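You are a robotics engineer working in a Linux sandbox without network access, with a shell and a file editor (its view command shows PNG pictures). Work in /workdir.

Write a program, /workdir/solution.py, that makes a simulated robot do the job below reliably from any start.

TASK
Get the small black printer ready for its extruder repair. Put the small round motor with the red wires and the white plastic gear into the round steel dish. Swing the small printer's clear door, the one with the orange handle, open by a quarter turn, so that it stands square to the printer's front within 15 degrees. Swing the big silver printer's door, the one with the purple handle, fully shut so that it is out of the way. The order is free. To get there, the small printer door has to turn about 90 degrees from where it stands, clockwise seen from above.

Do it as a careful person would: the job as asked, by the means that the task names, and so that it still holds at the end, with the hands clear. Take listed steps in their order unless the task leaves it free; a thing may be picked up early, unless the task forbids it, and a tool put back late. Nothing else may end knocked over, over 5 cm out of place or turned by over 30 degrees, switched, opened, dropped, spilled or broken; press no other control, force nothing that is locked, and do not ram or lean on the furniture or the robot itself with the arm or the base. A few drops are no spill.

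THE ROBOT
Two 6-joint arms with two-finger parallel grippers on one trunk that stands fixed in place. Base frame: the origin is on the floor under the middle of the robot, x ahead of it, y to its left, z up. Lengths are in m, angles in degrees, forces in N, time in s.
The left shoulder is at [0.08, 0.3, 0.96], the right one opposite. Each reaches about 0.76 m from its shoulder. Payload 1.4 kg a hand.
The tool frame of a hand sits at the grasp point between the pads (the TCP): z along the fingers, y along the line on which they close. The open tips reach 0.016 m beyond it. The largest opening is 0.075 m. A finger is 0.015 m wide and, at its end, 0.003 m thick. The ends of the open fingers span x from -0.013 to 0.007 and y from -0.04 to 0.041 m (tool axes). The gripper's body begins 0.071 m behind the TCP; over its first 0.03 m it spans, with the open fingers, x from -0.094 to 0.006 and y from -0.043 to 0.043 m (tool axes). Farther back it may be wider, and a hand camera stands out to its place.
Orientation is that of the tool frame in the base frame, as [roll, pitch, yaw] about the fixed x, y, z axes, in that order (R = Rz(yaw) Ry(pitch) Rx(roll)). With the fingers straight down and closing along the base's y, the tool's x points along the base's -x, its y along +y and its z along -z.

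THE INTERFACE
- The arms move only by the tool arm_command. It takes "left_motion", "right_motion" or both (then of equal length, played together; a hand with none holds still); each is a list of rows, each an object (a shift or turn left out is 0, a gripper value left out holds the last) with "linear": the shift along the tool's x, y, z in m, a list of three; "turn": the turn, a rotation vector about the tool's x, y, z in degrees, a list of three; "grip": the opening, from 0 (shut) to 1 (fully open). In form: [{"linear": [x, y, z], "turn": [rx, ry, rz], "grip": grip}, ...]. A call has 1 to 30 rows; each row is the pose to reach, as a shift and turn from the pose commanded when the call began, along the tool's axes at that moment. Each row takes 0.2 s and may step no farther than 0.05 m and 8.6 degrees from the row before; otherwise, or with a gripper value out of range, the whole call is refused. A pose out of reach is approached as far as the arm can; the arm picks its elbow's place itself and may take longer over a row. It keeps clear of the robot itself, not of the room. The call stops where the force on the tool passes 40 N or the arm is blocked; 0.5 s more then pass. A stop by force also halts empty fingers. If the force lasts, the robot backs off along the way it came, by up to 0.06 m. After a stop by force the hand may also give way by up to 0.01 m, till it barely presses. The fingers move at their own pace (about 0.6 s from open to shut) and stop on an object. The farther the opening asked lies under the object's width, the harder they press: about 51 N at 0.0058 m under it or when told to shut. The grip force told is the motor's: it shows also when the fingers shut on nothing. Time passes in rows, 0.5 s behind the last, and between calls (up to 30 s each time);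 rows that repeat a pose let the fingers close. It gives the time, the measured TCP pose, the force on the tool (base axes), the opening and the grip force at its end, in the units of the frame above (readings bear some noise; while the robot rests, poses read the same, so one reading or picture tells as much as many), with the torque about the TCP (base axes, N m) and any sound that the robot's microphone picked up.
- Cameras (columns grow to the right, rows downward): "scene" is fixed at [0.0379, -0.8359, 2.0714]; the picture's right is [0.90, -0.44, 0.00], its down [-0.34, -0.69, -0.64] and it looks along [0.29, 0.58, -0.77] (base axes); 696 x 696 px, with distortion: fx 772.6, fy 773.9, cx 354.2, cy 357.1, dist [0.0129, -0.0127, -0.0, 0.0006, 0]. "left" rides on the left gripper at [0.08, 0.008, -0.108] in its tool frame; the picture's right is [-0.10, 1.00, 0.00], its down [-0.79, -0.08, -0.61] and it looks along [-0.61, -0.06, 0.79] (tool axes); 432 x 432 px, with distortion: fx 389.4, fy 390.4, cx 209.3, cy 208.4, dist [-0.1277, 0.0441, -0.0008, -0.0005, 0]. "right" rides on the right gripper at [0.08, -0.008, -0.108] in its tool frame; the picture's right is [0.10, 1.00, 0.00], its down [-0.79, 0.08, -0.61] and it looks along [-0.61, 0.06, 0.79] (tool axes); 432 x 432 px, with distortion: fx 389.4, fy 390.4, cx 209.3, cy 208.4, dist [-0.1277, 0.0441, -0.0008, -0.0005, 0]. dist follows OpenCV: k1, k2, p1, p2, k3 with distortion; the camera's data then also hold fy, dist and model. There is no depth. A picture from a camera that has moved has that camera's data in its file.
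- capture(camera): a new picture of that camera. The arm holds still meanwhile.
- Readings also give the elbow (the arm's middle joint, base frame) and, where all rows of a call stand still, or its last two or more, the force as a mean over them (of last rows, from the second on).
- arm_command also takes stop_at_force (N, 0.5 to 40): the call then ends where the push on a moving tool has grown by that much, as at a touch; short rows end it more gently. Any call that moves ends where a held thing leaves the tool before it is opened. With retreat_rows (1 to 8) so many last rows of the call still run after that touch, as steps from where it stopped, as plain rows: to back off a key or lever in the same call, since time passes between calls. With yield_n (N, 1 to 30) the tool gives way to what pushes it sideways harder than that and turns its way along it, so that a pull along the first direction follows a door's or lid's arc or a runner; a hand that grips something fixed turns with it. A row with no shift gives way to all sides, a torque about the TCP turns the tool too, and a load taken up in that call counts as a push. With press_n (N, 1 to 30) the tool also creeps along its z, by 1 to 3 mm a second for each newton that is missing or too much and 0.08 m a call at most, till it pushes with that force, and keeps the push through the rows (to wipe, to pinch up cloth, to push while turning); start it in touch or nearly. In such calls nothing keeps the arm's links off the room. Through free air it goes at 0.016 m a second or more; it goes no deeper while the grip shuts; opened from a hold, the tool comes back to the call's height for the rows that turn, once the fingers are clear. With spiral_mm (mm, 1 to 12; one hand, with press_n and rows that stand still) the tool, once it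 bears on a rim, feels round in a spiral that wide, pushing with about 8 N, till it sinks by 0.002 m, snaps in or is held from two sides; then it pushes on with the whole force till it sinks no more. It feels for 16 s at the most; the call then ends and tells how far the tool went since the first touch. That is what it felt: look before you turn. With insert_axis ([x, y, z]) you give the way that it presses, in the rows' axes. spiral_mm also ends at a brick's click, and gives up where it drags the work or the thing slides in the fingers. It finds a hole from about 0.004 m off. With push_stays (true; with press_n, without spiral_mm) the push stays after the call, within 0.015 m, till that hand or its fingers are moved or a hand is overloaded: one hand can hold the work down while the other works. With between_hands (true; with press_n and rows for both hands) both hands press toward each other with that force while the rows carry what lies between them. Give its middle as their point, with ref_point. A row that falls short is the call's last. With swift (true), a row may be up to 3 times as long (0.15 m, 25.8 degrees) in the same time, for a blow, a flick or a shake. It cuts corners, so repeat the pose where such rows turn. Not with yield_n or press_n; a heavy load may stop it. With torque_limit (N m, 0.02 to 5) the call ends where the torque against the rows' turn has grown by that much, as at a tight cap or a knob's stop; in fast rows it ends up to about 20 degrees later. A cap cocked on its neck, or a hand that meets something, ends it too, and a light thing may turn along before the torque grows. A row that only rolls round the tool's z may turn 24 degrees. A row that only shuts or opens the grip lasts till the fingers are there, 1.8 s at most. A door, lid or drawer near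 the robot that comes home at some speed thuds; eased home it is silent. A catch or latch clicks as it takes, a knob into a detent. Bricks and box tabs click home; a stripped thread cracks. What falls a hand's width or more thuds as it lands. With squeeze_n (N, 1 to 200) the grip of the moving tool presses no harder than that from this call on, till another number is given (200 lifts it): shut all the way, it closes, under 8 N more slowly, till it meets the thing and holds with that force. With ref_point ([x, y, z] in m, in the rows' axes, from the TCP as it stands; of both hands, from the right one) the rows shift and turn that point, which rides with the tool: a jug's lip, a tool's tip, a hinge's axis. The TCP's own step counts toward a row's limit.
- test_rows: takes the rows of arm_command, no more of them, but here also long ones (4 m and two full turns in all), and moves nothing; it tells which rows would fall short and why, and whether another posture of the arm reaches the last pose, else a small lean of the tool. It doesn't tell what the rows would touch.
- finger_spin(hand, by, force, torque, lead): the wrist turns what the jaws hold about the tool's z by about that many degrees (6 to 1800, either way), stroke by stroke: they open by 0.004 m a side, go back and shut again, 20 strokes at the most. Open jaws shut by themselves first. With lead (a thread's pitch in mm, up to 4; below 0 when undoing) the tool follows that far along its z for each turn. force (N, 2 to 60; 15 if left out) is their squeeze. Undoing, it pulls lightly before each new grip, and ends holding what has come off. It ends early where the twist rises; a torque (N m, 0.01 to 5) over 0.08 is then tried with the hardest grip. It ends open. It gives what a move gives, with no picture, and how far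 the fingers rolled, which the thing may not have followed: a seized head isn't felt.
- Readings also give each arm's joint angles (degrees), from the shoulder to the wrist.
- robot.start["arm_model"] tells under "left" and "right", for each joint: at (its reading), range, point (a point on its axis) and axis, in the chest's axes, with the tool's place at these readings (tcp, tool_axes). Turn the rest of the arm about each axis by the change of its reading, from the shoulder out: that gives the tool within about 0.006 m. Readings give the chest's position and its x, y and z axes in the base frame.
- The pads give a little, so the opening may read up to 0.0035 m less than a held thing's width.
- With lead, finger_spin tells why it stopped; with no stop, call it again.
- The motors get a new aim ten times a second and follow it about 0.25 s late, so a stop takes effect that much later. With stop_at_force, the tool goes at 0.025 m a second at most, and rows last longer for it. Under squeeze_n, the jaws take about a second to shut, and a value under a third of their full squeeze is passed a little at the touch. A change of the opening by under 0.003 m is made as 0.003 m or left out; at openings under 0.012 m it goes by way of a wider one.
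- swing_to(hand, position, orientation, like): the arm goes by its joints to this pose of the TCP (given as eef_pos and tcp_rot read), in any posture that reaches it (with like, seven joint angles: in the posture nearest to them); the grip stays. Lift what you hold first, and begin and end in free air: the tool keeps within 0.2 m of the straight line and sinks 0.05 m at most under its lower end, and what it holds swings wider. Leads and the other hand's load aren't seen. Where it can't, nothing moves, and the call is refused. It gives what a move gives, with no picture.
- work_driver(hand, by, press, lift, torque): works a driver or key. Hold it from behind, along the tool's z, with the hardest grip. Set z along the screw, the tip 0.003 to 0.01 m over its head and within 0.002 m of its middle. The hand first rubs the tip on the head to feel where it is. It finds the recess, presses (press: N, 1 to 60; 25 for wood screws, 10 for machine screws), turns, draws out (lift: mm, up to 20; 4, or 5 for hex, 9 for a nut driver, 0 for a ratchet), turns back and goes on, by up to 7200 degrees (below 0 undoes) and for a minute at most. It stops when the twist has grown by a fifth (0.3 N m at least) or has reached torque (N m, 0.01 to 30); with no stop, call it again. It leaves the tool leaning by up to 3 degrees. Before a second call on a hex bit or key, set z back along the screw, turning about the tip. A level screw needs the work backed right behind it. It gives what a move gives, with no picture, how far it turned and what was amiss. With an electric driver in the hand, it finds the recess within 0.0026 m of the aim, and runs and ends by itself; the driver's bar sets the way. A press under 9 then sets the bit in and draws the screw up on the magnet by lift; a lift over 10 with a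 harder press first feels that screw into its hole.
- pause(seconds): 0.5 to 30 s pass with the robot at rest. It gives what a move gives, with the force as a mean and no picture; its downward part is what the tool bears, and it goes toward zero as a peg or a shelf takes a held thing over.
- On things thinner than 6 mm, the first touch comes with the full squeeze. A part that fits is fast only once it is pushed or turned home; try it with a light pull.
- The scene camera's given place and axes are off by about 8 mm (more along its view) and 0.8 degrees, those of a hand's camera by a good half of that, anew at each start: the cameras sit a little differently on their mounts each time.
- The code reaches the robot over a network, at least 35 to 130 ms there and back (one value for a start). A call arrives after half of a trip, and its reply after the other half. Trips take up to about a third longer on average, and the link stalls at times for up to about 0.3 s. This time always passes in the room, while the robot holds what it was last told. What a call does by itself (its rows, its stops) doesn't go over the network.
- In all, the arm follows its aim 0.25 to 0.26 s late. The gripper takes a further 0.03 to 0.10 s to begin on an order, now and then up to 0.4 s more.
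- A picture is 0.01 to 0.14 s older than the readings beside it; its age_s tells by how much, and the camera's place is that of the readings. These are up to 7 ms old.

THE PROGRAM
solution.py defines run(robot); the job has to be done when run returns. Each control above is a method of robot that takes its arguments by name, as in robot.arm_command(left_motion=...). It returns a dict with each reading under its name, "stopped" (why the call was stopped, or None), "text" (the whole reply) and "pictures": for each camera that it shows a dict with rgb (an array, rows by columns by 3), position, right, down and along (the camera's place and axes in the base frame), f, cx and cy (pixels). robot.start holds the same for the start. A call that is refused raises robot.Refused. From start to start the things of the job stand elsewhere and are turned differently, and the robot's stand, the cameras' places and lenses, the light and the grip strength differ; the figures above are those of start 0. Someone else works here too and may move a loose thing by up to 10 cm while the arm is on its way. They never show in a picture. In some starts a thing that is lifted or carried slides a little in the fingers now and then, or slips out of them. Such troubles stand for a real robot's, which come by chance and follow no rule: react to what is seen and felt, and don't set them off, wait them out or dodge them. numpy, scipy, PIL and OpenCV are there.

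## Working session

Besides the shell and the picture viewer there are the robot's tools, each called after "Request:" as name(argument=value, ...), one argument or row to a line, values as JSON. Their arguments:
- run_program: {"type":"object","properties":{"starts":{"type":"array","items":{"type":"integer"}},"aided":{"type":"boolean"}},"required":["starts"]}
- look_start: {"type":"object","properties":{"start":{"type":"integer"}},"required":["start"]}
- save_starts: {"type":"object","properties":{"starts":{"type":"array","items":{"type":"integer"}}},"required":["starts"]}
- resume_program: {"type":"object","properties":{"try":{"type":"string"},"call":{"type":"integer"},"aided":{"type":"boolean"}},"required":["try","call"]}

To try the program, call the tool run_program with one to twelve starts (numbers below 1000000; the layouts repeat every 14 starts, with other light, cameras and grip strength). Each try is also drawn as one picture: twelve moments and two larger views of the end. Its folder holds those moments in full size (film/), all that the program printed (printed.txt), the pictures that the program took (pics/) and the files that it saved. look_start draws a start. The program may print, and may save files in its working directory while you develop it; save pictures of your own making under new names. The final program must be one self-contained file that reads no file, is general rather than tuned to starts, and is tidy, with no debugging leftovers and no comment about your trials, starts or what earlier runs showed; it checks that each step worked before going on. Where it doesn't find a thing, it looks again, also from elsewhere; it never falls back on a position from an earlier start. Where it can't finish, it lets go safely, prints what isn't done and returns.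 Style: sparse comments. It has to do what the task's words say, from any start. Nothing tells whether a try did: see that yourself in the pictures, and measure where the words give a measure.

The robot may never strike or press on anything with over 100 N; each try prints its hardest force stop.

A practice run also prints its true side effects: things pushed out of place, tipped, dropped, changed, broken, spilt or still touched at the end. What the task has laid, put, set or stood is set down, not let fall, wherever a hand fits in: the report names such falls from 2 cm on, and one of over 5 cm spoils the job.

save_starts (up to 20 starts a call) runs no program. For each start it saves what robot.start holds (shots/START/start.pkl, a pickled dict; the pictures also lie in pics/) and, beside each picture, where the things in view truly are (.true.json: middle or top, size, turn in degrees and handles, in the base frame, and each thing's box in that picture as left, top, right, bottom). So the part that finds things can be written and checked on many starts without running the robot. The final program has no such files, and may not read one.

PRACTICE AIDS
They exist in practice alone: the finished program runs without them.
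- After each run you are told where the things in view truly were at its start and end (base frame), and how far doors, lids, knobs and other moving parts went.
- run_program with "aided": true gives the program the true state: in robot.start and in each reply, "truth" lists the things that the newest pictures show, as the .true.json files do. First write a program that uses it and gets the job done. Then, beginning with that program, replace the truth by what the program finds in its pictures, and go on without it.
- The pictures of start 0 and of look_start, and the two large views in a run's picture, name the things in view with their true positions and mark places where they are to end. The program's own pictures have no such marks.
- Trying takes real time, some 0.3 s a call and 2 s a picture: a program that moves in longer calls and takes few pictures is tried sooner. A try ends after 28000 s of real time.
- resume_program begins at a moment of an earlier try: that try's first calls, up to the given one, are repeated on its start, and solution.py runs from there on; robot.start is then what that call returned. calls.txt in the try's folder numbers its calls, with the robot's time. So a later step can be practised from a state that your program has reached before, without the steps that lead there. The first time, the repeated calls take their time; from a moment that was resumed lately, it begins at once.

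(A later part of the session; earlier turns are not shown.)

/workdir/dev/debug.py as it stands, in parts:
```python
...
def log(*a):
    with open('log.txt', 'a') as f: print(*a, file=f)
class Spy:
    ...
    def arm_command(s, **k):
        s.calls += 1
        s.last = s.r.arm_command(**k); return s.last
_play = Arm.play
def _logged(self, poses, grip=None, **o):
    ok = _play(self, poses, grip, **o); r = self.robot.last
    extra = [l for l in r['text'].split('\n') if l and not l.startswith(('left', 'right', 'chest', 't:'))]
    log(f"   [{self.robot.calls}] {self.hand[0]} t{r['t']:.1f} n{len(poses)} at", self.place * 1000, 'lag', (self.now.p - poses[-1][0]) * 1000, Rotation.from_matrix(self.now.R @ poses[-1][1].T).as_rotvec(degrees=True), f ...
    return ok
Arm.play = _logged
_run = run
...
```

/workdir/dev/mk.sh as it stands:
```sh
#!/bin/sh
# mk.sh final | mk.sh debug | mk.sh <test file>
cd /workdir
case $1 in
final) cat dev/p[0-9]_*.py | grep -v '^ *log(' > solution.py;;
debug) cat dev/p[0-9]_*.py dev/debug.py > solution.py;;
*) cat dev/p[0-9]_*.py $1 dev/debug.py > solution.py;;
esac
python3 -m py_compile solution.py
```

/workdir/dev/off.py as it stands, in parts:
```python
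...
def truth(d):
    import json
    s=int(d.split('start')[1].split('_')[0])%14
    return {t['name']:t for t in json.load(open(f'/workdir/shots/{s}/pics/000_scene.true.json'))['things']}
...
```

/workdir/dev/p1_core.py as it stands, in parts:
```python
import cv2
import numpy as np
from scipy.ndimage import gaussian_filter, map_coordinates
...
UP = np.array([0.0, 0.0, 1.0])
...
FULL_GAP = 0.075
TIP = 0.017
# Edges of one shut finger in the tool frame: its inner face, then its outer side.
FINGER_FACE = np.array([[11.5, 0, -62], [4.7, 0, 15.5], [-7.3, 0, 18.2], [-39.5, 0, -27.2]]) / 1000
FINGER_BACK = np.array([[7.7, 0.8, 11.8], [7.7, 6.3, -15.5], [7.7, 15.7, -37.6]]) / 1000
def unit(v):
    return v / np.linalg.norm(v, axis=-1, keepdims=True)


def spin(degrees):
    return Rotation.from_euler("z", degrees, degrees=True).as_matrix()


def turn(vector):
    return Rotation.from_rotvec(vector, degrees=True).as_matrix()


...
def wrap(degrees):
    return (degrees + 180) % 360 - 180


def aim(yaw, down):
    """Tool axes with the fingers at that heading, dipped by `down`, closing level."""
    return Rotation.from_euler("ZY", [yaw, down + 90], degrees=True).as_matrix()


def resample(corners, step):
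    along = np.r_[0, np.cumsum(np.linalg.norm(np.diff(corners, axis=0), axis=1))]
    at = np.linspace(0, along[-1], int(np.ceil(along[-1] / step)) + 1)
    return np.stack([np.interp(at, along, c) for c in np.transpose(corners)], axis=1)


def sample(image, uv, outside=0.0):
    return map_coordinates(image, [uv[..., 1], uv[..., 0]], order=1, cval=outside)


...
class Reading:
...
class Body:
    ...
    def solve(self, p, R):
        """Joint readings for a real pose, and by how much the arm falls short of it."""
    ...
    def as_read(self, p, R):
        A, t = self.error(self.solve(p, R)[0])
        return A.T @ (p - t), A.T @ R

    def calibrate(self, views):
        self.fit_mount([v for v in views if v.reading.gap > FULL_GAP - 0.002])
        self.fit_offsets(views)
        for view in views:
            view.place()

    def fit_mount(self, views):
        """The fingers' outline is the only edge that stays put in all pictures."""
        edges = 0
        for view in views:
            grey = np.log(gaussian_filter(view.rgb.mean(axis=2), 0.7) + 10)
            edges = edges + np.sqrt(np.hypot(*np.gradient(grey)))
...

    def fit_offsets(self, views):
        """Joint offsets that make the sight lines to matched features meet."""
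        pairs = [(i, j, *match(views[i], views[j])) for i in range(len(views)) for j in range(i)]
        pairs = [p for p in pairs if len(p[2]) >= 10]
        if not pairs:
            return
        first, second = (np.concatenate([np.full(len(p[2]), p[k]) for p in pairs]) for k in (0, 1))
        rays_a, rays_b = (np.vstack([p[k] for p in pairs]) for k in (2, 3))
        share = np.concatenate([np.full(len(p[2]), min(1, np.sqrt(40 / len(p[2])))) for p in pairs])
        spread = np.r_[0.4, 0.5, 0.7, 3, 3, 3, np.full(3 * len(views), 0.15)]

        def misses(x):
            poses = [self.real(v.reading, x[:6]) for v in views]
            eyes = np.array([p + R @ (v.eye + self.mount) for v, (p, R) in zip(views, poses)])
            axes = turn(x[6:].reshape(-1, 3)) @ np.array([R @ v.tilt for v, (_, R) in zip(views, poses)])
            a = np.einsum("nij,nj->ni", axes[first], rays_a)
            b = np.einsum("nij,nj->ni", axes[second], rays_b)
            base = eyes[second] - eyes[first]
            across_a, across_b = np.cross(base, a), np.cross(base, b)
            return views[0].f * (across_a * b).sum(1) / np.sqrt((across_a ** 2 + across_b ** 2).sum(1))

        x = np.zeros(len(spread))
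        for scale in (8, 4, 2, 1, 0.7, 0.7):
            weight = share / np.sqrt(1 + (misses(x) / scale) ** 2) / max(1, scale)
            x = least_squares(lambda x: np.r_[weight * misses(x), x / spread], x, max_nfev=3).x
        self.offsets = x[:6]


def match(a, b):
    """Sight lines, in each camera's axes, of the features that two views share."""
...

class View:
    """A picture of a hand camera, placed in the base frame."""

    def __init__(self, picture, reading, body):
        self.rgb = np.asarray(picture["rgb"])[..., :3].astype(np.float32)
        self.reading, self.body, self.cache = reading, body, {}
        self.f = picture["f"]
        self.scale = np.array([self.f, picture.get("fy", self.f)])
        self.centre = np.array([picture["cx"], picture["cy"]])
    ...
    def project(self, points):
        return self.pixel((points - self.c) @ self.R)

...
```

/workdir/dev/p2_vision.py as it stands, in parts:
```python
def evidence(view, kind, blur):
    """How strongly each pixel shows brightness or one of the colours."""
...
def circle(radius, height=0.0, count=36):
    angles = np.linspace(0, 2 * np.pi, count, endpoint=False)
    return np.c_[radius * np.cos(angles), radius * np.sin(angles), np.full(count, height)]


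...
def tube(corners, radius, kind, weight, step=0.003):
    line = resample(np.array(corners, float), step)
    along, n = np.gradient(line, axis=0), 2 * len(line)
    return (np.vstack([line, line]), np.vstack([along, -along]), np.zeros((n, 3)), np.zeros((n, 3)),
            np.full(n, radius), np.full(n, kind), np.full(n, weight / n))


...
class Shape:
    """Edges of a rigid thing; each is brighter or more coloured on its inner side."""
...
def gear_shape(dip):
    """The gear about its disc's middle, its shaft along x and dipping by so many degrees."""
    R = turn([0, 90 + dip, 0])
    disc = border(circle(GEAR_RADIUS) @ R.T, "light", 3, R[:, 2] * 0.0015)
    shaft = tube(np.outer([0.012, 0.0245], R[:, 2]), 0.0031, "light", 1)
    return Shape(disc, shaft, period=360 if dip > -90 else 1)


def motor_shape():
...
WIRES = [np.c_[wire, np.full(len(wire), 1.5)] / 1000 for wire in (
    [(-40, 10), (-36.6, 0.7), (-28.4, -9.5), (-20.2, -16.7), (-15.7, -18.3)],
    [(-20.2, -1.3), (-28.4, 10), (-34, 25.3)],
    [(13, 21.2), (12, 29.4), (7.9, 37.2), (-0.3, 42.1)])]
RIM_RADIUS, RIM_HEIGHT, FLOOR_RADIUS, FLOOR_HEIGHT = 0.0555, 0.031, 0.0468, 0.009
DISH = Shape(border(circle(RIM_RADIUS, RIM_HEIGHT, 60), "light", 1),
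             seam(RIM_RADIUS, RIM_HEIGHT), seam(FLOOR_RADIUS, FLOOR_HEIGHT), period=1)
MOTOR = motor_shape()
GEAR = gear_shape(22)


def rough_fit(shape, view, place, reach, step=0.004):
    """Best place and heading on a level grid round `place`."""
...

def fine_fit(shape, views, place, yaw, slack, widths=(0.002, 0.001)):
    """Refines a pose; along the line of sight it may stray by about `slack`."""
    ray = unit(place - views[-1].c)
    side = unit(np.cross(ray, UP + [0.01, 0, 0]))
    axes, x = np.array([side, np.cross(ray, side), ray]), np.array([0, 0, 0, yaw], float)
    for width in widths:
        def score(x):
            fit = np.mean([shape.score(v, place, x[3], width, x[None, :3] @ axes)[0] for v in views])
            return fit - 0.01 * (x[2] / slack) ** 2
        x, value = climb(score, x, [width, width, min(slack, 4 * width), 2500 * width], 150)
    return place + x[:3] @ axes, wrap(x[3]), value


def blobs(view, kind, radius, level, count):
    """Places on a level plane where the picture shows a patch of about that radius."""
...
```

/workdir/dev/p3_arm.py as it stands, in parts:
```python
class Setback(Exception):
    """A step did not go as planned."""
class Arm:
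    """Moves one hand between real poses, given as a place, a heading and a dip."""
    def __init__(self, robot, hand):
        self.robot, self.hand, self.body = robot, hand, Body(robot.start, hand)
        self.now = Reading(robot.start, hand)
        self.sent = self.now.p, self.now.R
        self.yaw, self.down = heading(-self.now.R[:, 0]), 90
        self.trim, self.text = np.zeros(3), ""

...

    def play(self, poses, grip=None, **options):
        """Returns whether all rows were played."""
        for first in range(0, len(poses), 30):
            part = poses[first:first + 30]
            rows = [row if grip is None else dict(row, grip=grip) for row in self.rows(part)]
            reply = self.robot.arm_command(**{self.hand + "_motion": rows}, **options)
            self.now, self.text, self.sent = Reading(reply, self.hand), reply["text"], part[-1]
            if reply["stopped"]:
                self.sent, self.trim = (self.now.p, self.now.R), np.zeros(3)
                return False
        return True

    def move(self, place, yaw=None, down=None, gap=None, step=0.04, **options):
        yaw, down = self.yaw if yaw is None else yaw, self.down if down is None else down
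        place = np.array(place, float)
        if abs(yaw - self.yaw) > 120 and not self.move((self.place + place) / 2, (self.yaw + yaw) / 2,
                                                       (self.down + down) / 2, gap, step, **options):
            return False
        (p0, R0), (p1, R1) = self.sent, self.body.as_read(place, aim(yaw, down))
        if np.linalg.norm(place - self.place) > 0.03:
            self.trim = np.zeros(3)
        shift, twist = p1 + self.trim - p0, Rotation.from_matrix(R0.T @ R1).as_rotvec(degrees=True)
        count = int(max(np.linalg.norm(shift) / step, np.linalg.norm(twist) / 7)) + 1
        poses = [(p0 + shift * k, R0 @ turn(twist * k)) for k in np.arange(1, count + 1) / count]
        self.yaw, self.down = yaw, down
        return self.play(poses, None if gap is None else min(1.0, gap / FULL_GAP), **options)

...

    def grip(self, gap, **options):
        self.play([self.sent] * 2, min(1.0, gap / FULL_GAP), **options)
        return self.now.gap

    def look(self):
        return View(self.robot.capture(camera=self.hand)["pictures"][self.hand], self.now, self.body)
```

```bash
cd /workdir && python3 - <<'E'
s=open('dev/p1_core.py').read()
s=s.replace("import cv2\n","from collections import namedtuple\n\nimport cv2\n",1)
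s=s.replace("TIP = 0.017","TIP = 0.0165")
s=s.replace("""    def calibrate(self, views):
        self.fit_mount([v for v in views if v.reading.gap > FULL_GAP - 0.002])
        self.fit_offsets(views)
        for view in views:
            view.place()
""","""    def calibrate(self, views):
        \"\"\"Fits the errors and returns the room's points that the views share.\"\"\"
        pairs = [(i, j, *match(views[i], views[j])) for i in range(len(views)) for j in range(i)]
        pairs = [p for p in pairs if len(p[2]) >= 10]
        self.fit_mount([v for v in views if v.reading.gap > FULL_GAP - 0.002])
        if pairs:
            self.fit_offsets(views, pairs)
        for view in views:
            view.place()
        return np.vstack([np.zeros((0, 3))] + [meet(views[i], views[j], a, b) for i, j, a, b in pairs])
""")
s=s.replace("""    def fit_offsets(self, views):
        \"\"\"Joint offsets that make the sight lines to matched features meet.\"\"\"
        pairs = [(i, j, *match(views[i], views[j])) for i in range(len(views)) for j in range(i)]
        pairs = [p for p in pairs if len(p[2]) >= 10]
        if not pairs:
            return
""","""    def fit_offsets(self, views, pairs):
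        \"\"\"Joint offsets that make the sight lines to matched features meet.\"\"\"
""")
s=s.replace("""class View:""","""def meet(a, b, rays_a, rays_b):
    rays_a, rays_b = rays_a @ a.R.T, rays_b @ b.R.T
    normal = np.cross(rays_a, rays_b)
    far = (np.cross(b.c - a.c, rays_b) * normal).sum(axis=1) / ((normal ** 2).sum(axis=1) + 1e-9)
    return (a.c + far[:, None] * rays_a)[np.linalg.norm(normal, axis=1) > 0.12]


class View:""")
open('dev/p1_core.py','w').write(s)

s=open('dev/p3_arm.py').read()
a=s.index("    def move("); b=s.index("    def grip(")
s=s[:a]+'''    def move(self, place, yaw=None, down=None, gap=None, step=0.04, exact=False):
        """With `exact`, it makes up for what friction and sag took from the move before."""
        yaw, down = self.yaw if yaw is None else yaw, self.down if down is None else down
        place, trim = np.array(place, float), self.lag * exact
        if abs(yaw - self.yaw) > 120:
            self.move((self.place + place) / 2, (self.yaw + yaw) / 2, (self.down + down) / 2, gap, step)
        (p0, R0), (p1, R1) = self.sent, self.body.as_read(place, aim(yaw, down))
        shift, twist = p1 + trim - p0, Rotation.from_matrix(R0.T @ R1).as_rotvec(degrees=True)
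        count = int(max(np.linalg.norm(shift) / step, np.linalg.norm(twist) / 7)) + 1
        self.yaw, self.down = yaw, down
        self.play([(p0 + shift * k, R0 @ turn(twist * k)) for k in np.arange(1, count + 1) / count], gap)
        self.lag = np.clip(place + trim - self.place, -0.012, 0.012)
        return np.linalg.norm(place - self.place)

    def reaches(self, places, yaw, down):
        R = aim(yaw, down)
        if any(self.body.solve(p, R)[1] > 0.001 for p in places):
            return False
        rows = self.rows([self.body.as_read(p, R) for p in places])
        return "fall short" not in self.robot.test_rows(**{self.hand + "_motion": rows})["text"]

'''+s[b:]
s=s.replace("self.trim, self.text = np.zeros(3), \"\"","self.lag, self.text = np.zeros(3), \"\"")
a=s.index("    def play("); b=s.index("    def move(")
s=s[:a]+'''    def play(self, poses, gap=None, **options):
        for first in range(0, len(poses), 30):
            part = poses[first:first + 30]
            rows = [row if gap is None else dict(row, grip=min(1.0, gap / FULL_GAP)) for row in self.rows(part)]
            reply = self.robot.arm_command(**{self.hand + "_motion": rows}, **options)
            self.now, self.text, self.sent = Reading(reply, self.hand), reply["text"], part[-1]
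            if reply["stopped"]:
                self.sent, self.lag = (self.now.p, self.now.R), np.zeros(3)
                raise Setback(f"the {self.hand} arm was stopped: {reply['stopped']}")

'''+s[b:]
s=s.replace("self.play([self.sent] * 2, min(1.0, gap / FULL_GAP), **options)","self.play([self.sent] * 2, gap, **options)")
open('dev/p3_arm.py','w').write(s)

s=open('dev/debug.py').read()
s=s.replace("""    ok = _play(self, poses, grip, **o); r = self.robot.last
""","""    try: _play(self, poses, grip, **o)
    finally: _note(self, poses)
def _note(self, poses):
    r = self.robot.last
""").replace("    return ok\n","")
open('dev/debug.py','w').write(s)

s=open('dev/p2_vision.py').read()
s=s.replace("""MOTOR = motor_shape()
GEAR = gear_shape(22)
""","""MOTOR = motor_shape()
GEAR = gear_shape(22)
STICK = Shape(tube([[0, 0, 0.05], [0, 0, 0.093]], 0.0125, "blue", 2),
              tube([[0, 0, 0.005], [0, 0, 0.035]], 0.012, "light", 1), period=1)
""")
s=s.replace("def fine_fit(shape, views, place, yaw, slack, widths=(0.002, 0.001)):","def fine_fit(shape, views, place, yaw, slack, widths=(0.0025, 0.0012)):")
open('dev/p2_vision.py','w').write(s)
E
cat > dev/p4_bench.py <<'E'


Sighting = namedtuple("Sighting", "place yaw score")
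# A thing is sought as a patch of some colour, size and height; its shape's origin lies `rise` over the bench.
Thing = namedtuple("Thing", "name shape colour size height rise spread sure")
# How to pinch a part: the tool's heading against the part's, its width, the tips' height, the squeeze, its outline.
Pinch = namedtuple("Pinch", "turn width tips squeeze outline")
Hold = namedtuple("Hold", "offset turn gap origin")

THE_DISH = Thing("dish", DISH, "light", 0.055, 0.02, 0, 0.04, 0.36)
THE_STICK = Thing("glue stick", STICK, "blue", 0.016, 0.075, 0, 0.028, 0.55)
THE_MOTOR = Thing("motor", MOTOR, "red", 0.035, 0, 0, 0.032, 0.42)
THE_GEAR = Thing("gear", GEAR, "light", 0.012, 0.01, 0.0117, 0.016, 0.7)
PINCHES = {
    "motor": Pinch(20, 0.0365, 0.004, 30, np.vstack([MOTOR.points, circle(0.0185)])),
    "gear": Pinch(0, 0.024, 0.003, 15, GEAR.points),
}
SURVEY = [((0.26, 0.42, 0.98), 30, 100), ((0.26, 0.38, 0.98), -20, 100), ((0.26, 0.30, 0.98), 40, 100),
          ((0.30, 0.22, 0.94), -40, 90), ((0.38, 0.14, 0.98), -5, 90), ((0.38, 0.18, 0.94), -60, 90)]
WIDER = [((0.34, 0.10, 0.94), -35, 90), ((0.36, 0.30, 0.98), 0, 90), ((0.26, 0.26, 0.94), 30, 110),
         ((0.26, 0.38, 0.98), 60, 100), ((0.26, 0.46, 0.94), 0, 110), ((0.36, 0.42, 0.96), 20, 90)]
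TRAVEL = 0.15


def hand_points(gap):
    """Points on the fingers, the gripper's body and the camera, in the tool frame."""
    finger = np.vstack([resample(FINGER_FACE, 0.005), resample(FINGER_BACK, 0.005),
                        resample(FINGER_FACE[2:] + [[0, 0.003, 0], [0, 0.012, 0]], 0.005)]) + [0, gap / 2, 0]
    body = np.mgrid[-94:7:10, -50:51:10, -66:-65].reshape(3, -1).T / 1000
    camera = np.mgrid[20:101:10, -25:26:10, -90:-89].reshape(3, -1).T / 1000
    return np.vstack([finger, finger * [1, -1, 1], body, camera])


def clearance(points, posts):
    """Least distance of the points from upright cylinders, each given as its top's middle and its radius."""
    gaps = [np.maximum(np.linalg.norm((points - top)[..., :2], axis=-1) - radius, points[..., 2] - top[2])
            for top, radius in posts]
    return np.min([np.ones(points.shape[:-1])] + gaps, axis=(0, -1))


def level_distance(a, b):
    return np.linalg.norm((a - b)[:2])


class Bench:
    """Finds the loose parts and moves them into the dish."""

    def __init__(self, arm):
        self.arm, self.known, self.level = arm, {}, None

    def survey(self):
        views = []
        for poses in (SURVEY, WIDER):
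            views += [self.view_from(pose) for pose in poses]
            heights = self.arm.body.calibrate(views)[:, 2]
            heights = heights[(heights > 0.5) & (heights < 0.88)]
            log('calib', self.arm.body.offsets, self.arm.body.mount * 1000, len(heights))
            if len(heights) >= 40:
                break
        else:
            raise Setback("the bench shows too little to measure it")
        self.level = heights[np.argmax((np.abs(heights[:, None] - heights) < 0.006).sum(axis=1))]
        dishes = [d for d in (self.search(THE_DISH, view, 0.03) for view in views) if d]
        log('level', self.level, [(d.place * 1000, round(d.score, 2)) for d in dishes])
        if dishes:
            self.level = np.median([d.place[2] for d in dishes])
        for thing in (THE_DISH, THE_STICK, THE_MOTOR, THE_GEAR):
            found = [s for s in (self.search(thing, view) for view in views) if s]
            self.known[thing.name] = max(found, key=lambda s: s.score, default=None)
            log(thing.name, [(s.place * 1000, round(s.yaw), round(s.score, 2)) for s in found])

    def view_from(self, pose):
        self.arm.move(*pose, gap=FULL_GAP)
        return self.arm.look()

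    def search(self, thing, view, slack=0.004):
        """The best match anywhere in the picture and within the arm's working range."""
        spots = [p for p in blobs(view, thing.colour, thing.size, self.level + thing.height, int(0.25 / thing.size))
                 if 0.1 < level_distance(p, self.arm.body.points[0]) < 0.6]
        rough = [rough_fit(thing.shape, view, np.r_[p[:2], self.level + thing.rise], thing.spread) for p in spots]
        rough.sort(key=lambda fit: -fit[2])
        found = [self.confirm(thing, view, place, yaw, slack) for place, yaw, _ in rough[:3]]
        return max(filter(None, found), key=lambda s: s.score, default=None)

    def confirm(self, thing, view, place, yaw, slack):
        seen = Sighting(*fine_fit(thing.shape, [view], place, yaw, slack))
        if thing is THE_GEAR:
            face = np.vstack([circle(r, count=10) for r in (0.002, 0.005, 0.008)])[:, ::-1] @ spin(seen.yaw).T
            shades = sample(evidence(view, "light", 0.5), view.project(seen.place + face))
            if unit(seen.place - view.c) @ spin(seen.yaw)[:, 0] > 0.2 and shades.min() < 0.78 * shades.max():
                return None
        return seen if seen.score > thing.sure else None

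    def recheck(self, thing, view, near, slack=0.004, reach=0.024):
        place = np.r_[near[:2], self.level + thing.rise]
        seen = self.confirm(thing, view, *rough_fit(thing.shape, view, place, reach)[:2], slack)
        log('recheck', thing.name, seen and (seen.place * 1000, round(seen.yaw), round(seen.score, 2)))
        return seen

    def find(self, thing):
        """Where the thing was last seen, or else the result of looking round for it."""
        if not self.known.get(thing.name):
            self.rise()
            here = self.arm.place
            for pose in sorted(SURVEY + WIDER, key=lambda p: level_distance(p[0] + spin(p[1]) @ [0.08, 0, 0], here)):
                self.known[thing.name] = self.search(thing, self.view_from(pose))
                log('find', thing.name, self.known[thing.name])
                if self.known[thing.name]:
                    break
            else:
                raise Setback(f"the {thing.name} is not to be seen")
        return self.known[thing.name]

    def over(self, place, height):
        return np.r_[place[:2], self.level + height]

    def rise(self):
        if self.arm.place[2] < self.level + TRAVEL - 0.02:
            self.arm.move(self.over(self.arm.place, TRAVEL))

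    def posts(self, *names):
        sizes = {"dish": (RIM_HEIGHT, RIM_RADIUS + 0.002), "glue stick": (0.098, 0.014), "motor": (0.022, 0.024)}
        return [(self.known[n].place + UP * sizes[n][0], sizes[n][1]) for n in names if self.known.get(n)]

    def grasp_pose(self, part, seen):
        """Heading and dip of the tool that pinch the part squarely and keep clear of its neighbours."""
        pinch, arm = PINCHES[part.name], self.arm
        bearing = arm.body.bearing(seen.place)
        hand = hand_points(pinch.width + 0.02) - [0, 0, TIP]
        posts = self.posts(*(n for n in ("dish", "glue stick", "motor") if n != part.name))
        choices = []
        for flip in (0, 180):
            for skew in (0, -10, 10, -20, 20, -30, 30):
                for down in (90, 105, 120):
                    swing = wrap(seen.yaw + pinch.turn + flip + skew - bearing)
                    room = clearance(hand @ aim(bearing + swing, down).T + self.over(seen.place, pinch.tips), posts)
                    cost = (skew / 15) ** 2 + (down - 90) / 8 + (swing / 100) ** 2 + max(0, 0.015 - room) / 0.002
                    if abs(swing) < 115:
                        choices.append((cost, bearing + swing, down))
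        for cost, yaw, down in sorted(choices):
            target = self.pinch_place(part, seen, yaw, down)
            if arm.reaches([self.over(target, TRAVEL), self.over(target, 0.09), target], yaw, down):
                log('grasp', part.name, round(cost, 1), round(yaw), down)
                return yaw, down
        raise Setback(f"the {part.name} is out of reach")

    def pinch_place(self, part, seen, yaw, down):
        pads = aim(yaw, down) @ [-0.002, 0, TIP - 0.006]
        return self.over(seen.place, PINCHES[part.name].tips + 0.006 + 0.002 * (down > 90)) - pads

    def pick(self, part):
        arm, pinch = self.arm, PINCHES[part.name]
        seen = self.find(part)
        yaw, down = self.grasp_pose(part, seen)
        self.rise()
        arm.move(self.over(self.pinch_place(part, seen, yaw, down), TRAVEL), yaw, down, pinch.width + 0.02)
        for height in (0.07, 0.03):
            arm.move(self.pinch_place(part, seen, yaw, down) + UP * height, step=0.025, exact=height < 0.05)
            view = arm.look()
            now = self.recheck(part, view, seen.place, 0.008 if part is THE_MOTOR else 0.002)
            self.known[part.name] = now or self.search(part, view)
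            if not now or level_distance(now.place, seen.place) > 0.02 or abs(wrap(now.yaw - seen.yaw)) > 15:
                raise Setback(f"the {part.name} is not where it was")
            if part is THE_MOTOR:
                self.level += 0.5 * (now.place[2] - 0.001 - self.level)
            seen = now
        target = self.pinch_place(part, seen, yaw, down)
        arm.move(target + UP * 0.012, step=0.012, exact=True)
        if arm.move(target, step=0.012, exact=True) > 0.003:
            arm.move(target, exact=True)
        log('miss', (arm.place - target) * 1000)
        self.known[part.name] = None
        gap = arm.grip(0, squeeze_n=pinch.squeeze)
        if not pinch.width - 0.008 < gap < pinch.width + 0.006:
            arm.grip(pinch.width + 0.02)
            raise Setback(f"the fingers missed the {part.name}")
        R = aim(yaw, down)
        return Hold((seen.place - arm.place) @ R * [1, 0, 1], seen.yaw - yaw, gap, arm.place)

    def set_down_poses(self, part, hold, yaws):
        """Tool places and headings that lay the part on the dish's floor, the roomiest first."""
        dish, motor = self.known["dish"].place, part is THE_GEAR and self.known.get("motor")
        spots = np.mgrid[-36:37:3, -36:37:3, 0:1].reshape(3, -1).T / 1000 + dish + UP * (FLOOR_HEIGHT + part.rise)
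        posts = self.posts("glue stick", *(["motor"] if motor else []))
        wires = [(p, 0.003) for p in np.vstack(WIRES) @ spin(motor.yaw).T + motor.place + UP * 0.01] if motor else []
        choices = []
        for yaw in yaws:
            R = aim(yaw, self.arm.down)
            outline = PINCHES[part.name].outline @ spin(yaw + hold.turn).T
            points = np.vstack([outline, (hand_points(hold.gap + 0.012) - hold.offset) @ R.T]) + spots[:, None]
            height = points[..., 2] - dish[2]
            wall = np.interp(height, [FLOOR_HEIGHT, RIM_HEIGHT], [FLOOR_RADIUS, RIM_RADIUS - 0.002])
            inside = np.maximum(wall - np.linalg.norm((points - dish)[..., :2], axis=-1), height - RIM_HEIGHT)
            room = np.minimum(inside.min(axis=1), clearance(points, posts))
            merit = room + 0.3 * np.minimum(clearance(outline + spots[:, None], wires), 0.003)
            merit -= 0.00002 * abs(yaw - self.arm.yaw)
            best = merit.argmax()
            choices.append((merit[best], yaw, spots[best] - R @ hold.offset))
        log('spots', [(round(c[0] * 1000), round(c[1])) for c in choices])
        return [(place, yaw) for _, yaw, place in sorted(choices, key=lambda c: -c[0])]

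    def carry(self, part, hold, place, yaw):
        arm = self.arm
        height = hold.origin[2] - self.level + RIM_HEIGHT + 0.011
        way = np.linspace(self.over(arm.place, height), self.over(place, height), 12)
        hand = hand_points(hold.gap)
        swept = np.array([hand @ aim(y, arm.down).T + p for p, y in zip(way, np.linspace(arm.yaw, yaw, 12))])
        if clearance(swept, self.posts("glue stick")).min() < 0.008:
            height = TRAVEL
        if arm.place[2] < self.level + height - 0.015:
            arm.move(self.over(arm.place, height), step=0.015, exact=False)
            if arm.place[2] < self.level + height - 0.003:
                arm.move(self.over(arm.place, height), exact=True)
            self.check_hold(part, hold)
        arm.move(self.over(place, height), yaw, step=0.025, exact=True)
        self.check_hold(part, hold)

    def check_hold(self, part, hold):
        if self.arm.now.gap < 0.002:
            raise Setback(f"the {part.name} slipped out")

    def put(self, part, hold):
        arm = self.arm
        for _ in range(4):
            dish = self.known["dish"]
            bearing = arm.body.bearing(dish.place)
            yaws = [y for y in arm.yaw + np.arange(-180, 181, 20) if abs(y - bearing) < 105]
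            for place, yaw in self.set_down_poses(part, hold, yaws):
                if arm.reaches([place + UP * 0.035, place], yaw, arm.down):
                    break
            else:
                raise Setback("the dish is out of reach")
            self.carry(part, hold, place, yaw)
            view = arm.look()
            self.track_dish(view)
            if level_distance(self.known["dish"].place, dish.place) < 0.015:
                break
        else:
            raise Setback("the dish does not stay in place")
        target = self.set_down_poses(part, hold, [yaw])[0][0]
        arm.move(target + UP * 0.024, step=0.012, exact=True)
        arm.move(target + UP * 0.01, step=0.012, exact=True)
        arm.move(target, step=0.012, exact=True)
        log('miss', (arm.place - target) * 1000)
        self.check_hold(part, hold)
        place = arm.place + aim(yaw, arm.down) @ hold.offset
        arm.grip(arm.now.gap + 0.012)
        self.known[part.name] = Sighting(place, yaw + hold.turn, 0)
        arm.move(arm.place + UP * 0.04, step=0.015)

    def track_dish(self, view):
        before = self.known["dish"]
        seen = self.recheck(THE_DISH, view, before.place, 0.008) or self.recheck(THE_DISH, view, before.place, reach=0.12)
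        if not seen:
            raise Setback("the dish is not where it was")
        self.known["dish"] = seen
E
cat > dev/t6.py <<'E'

def run(robot):
    L=Arm(robot,'left'); b=Bench(L); b.survey()
    for part in (THE_MOTOR,THE_GEAR):
        for k in range(3):
            try:
                b.put(part,b.pick(part)); break
            except Setback as e:
                log('SETBACK',e); L.grip(0.06); b.rise()
        b.rise(); L.look()
        d=b.known['dish'].place
        L.move(b.over(d,0.11)+spin(L.body.bearing(d))@[-0.02,0,0],L.body.bearing(d),90,0.075); L.look()
        log({k:(t['centre'],t['yaw'],t['tilt']) for k,t in robot.truth.items() if k in('white gear','small round motor','steel parts dish')})
        b.rise()
E
dev/mk.sh dev/t6.py
```

```text
(no output)
```

Request:
run_program(
  starts=[10,8],
  aided=true,
)

```text
start 10: the program ran to its end; ended at 73 s after 60 calls; force stops 0; side effects: none; picture: runs/007_start10/film.png
truly, at the start (base frame, m): small round motor middle [0.467, 0.16, 0.76], turned 145.0 degrees; steel parts dish middle [0.346, 0.214, 0.766], turned -139.0 degrees; white gear middle [0.362, 0.364, 0.757], turned 127.0 degrees; small printer door middle [0.762, 0.281, 1.002], turned to 0.0 degrees (shut 0.0, open 115.0); big printer door middle [0.682, -0.415, 1.038], turned to 70.0 degrees (shut 0.0, open 160.0); glue stick middle [0.414, 0.428, 0.798], turned -45.0 degrees; label maker power button middle [0.569, 0.354, 0.79], slid to -0.0 (shut 0.0, open 0.002); label maker middle [0.582, 0.322, 0.775], turned -31.0 degrees; printed block middle [0.417, 0.502, 0.76], turned -45.0 degrees; label maker print button middle [0.617, 0.325, 0.79], slid to -0.0 (shut 0.0, open 0.002); filament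 end middle [0.349, 0.498, 0.752], turned -37.0 degrees; steel drive gear middle [0.586, 0.171, 0.754], turned -15.0 degrees; printer print button middle [0.64, -0.223, 0.796], slid to -0.0 (shut 0.0, open 0.002); printer heat button middle [0.654, -0.237, 0.796], slid to -0.0 (shut 0.0, open 0.002); printer home button middle [0.669, -0.251, 0.796], slid to -0.0 (shut 0.0, open 0.002); purple spacer middle [0.62, 0.17, 0.753], turned -3.0 degrees
truly, at the end (base frame, m): small round motor middle [0.343, 0.212, 0.771], turned 142.0 degrees; steel parts dish middle [0.346, 0.214, 0.766], turned -138.0 degrees; white gear middle [0.346, 0.193, 0.768], turned 95.0 degrees; small printer door middle [0.762, 0.281, 1.002], turned to 0.0 degrees (shut 0.0, open 115.0); big printer door middle [0.682, -0.415, 1.038], turned to 70.0 degrees (shut 0.0, open 160.0); glue stick middle [0.414, 0.428, 0.798], turned -45.0 degrees; printer print button middle [0.64, -0.223, 0.796], slid to -0.0 (shut 0.0, open 0.002); printer heat button middle [0.654, -0.237, 0.796], slid to -0.0 (shut 0.0, open 0.002); 6 mm screw middle [0.555, 0.13, 0.752], turned -9.0 degrees; printer home button middle [0.669, -0.251, 0.796], slid to -0.0 (shut 0.0, open 0.002); 12 mm screw middle [0.524, 0.066, 0.752], turned -163.0 degrees; printer bed button middle [0.683, -0.264, 0.796], slid to -0.0 (shut 0.0, open 0.002); label maker power button middle [0.569, 0.354, 0.79], slid to -0.0 (shut 0.0, open 0.002); shim ring middle [0.542, 0.07, 0.75], turned -35.0 degrees; 6 mm screw middle [0.534, 0.055, 0.752], turned 36.0 degrees; steel drive gear middle [0.586, 0.171, 0.754], turned -15.0 degrees
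truly, parts that move: small printer door turns from 0 (shut) to 115 (open) degrees: 0 at the start, 0 to 0 on the way, 0 at the end; big printer door turns from 0 (shut) to 160 (open) degrees: 70 at the start, 70 to 70 on the way, 70 at the end; label maker power button slides from 0 (shut) to 2 (open) mm: -0 at the start, -0 to -0 on the way, -0 at the end; label maker print button slides from 0 (shut) to 2 (open) mm: -0 at the start, -0 to -0 on the way, -0 at the end; printer print button slides from 0 (shut) to 2 (open) mm: -0 at the start, -0 to -0 on the way, -0 at the end; printer heat button slides from 0 (shut) to 2 (open) mm: -0 at the start, -0 to -0 on the way, -0 at the end; printer home button slides from 0 (shut) to 2 (open) mm: -0 at the start, -0 to -0 on the way, -0 at the end; press handle slides from 0 (shut) to 58 (open) mm: -0 at the start, -0 to -0 on the way, -0 at the end

start 8: the program ran to its end; ended at 147 s after 104 calls; force stops 0; side effects: none; picture: runs/007_start8/film.png
truly, at the start (base frame, m): small round motor middle [0.421, 0.071, 0.76], turned 91.0 degrees; steel parts dish middle [0.322, 0.238, 0.766], turned 156.0 degrees; white gear middle [0.223, 0.344, 0.757], turned 115.0 degrees; small printer door middle [0.762, 0.281, 1.002], turned to 0.0 degrees (shut 0.0, open 115.0); big printer door middle [0.682, -0.415, 1.038], turned to 70.0 degrees (shut 0.0, open 160.0); glue stick middle [0.414, 0.428, 0.798], turned -45.0 degrees; label maker power button middle [0.569, 0.354, 0.79], slid to -0.0 (shut 0.0, open 0.002); label maker middle [0.582, 0.322, 0.775], turned -31.0 degrees; printed block middle [0.417, 0.502, 0.76], turned -45.0 degrees; label maker print button middle [0.617,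 0.325, 0.79], slid to -0.0 (shut 0.0, open 0.002); filament end middle [0.349, 0.498, 0.752], turned -37.0 degrees; steel drive gear middle [0.586, 0.171, 0.754], turned -15.0 degrees; printer print button middle [0.64, -0.223, 0.796], slid to -0.0 (shut 0.0, open 0.002); printer heat button middle [0.654, -0.237, 0.796], slid to -0.0 (shut 0.0, open 0.002); steel pin middle [0.59, 0.151, 0.751], turned -25.0 degrees; steel pin middle [0.582, 0.138, 0.751], turned -55.0 degrees
truly, at the end (base frame, m): small round motor middle [0.405, 0.187, 0.781], turned 105.0 degrees; steel parts dish middle [0.322, 0.238, 0.766], turned 157.0 degrees; white gear middle [0.31, 0.252, 0.768], turned 107.0 degrees; small printer door middle [0.762, 0.281, 1.002], turned to 0.0 degrees (shut 0.0, open 115.0); big printer door middle [0.682, -0.415, 1.038], turned to 70.0 degrees (shut 0.0, open 160.0); glue stick middle [0.414, 0.428, 0.798], turned -45.0 degrees; printer print button middle [0.64, -0.223, 0.796], slid to -0.0 (shut 0.0, open 0.002); printer heat button middle [0.654, -0.237, 0.796], slid to -0.0 (shut 0.0, open 0.002); printer home button middle [0.669, -0.251, 0.796], slid to -0.0 (shut 0.0, open 0.002); printer bed button middle [0.683, -0.264, 0.796], slid to -0.0 (shut 0.0, open 0.002); filament end middle [0.349, 0.498, 0.752], turned -37.0 degrees; printer light button middle [0.698, -0.278, 0.796], slid to -0.0 (shut 0.0, open 0.002); 6 mm screw middle [0.555, 0.13, 0.752], turned -9.0 degrees; 12 mm screw middle [0.524, 0.066, 0.752], turned -163.0 degrees; threaded rod middle [0.643, -0.102, 0.95], turned to -0.0 degrees (shut 0.0, open 360.0); steel drive gear middle [0.586, 0.171, 0.754], turned -15.0 degrees
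truly, parts that move: small printer door turns from 0 (shut) to 115 (open) degrees: 0 at the start, 0 to 0 on the way, 0 at the end; big printer door turns from 0 (shut) to 160 (open) degrees: 70 at the start, 70 to 70 on the way, 70 at the end; label maker power button slides from 0 (shut) to 2 (open) mm: -0 at the start, -0 to -0 on the way, -0 at the end; label maker print button slides from 0 (shut) to 2 (open) mm: -0 at the start, -0 to -0 on the way, -0 at the end; printer print button slides from 0 (shut) to 2 (open) mm: -0 at the start, -0 to -0 on the way, -0 at the end; printer heat button slides from 0 (shut) to 2 (open) mm: -0 at the start, -0 to -0 on the way, -0 at the end; printer home button slides from 0 (shut) to 2 (open) mm: -0 at the start, -0 to -0 on the way, -0 at the end; press handle slides from 0 (shut) to 58 (open) mm: -0 at the start, -0 to -0 on the way, -0 at the end
```

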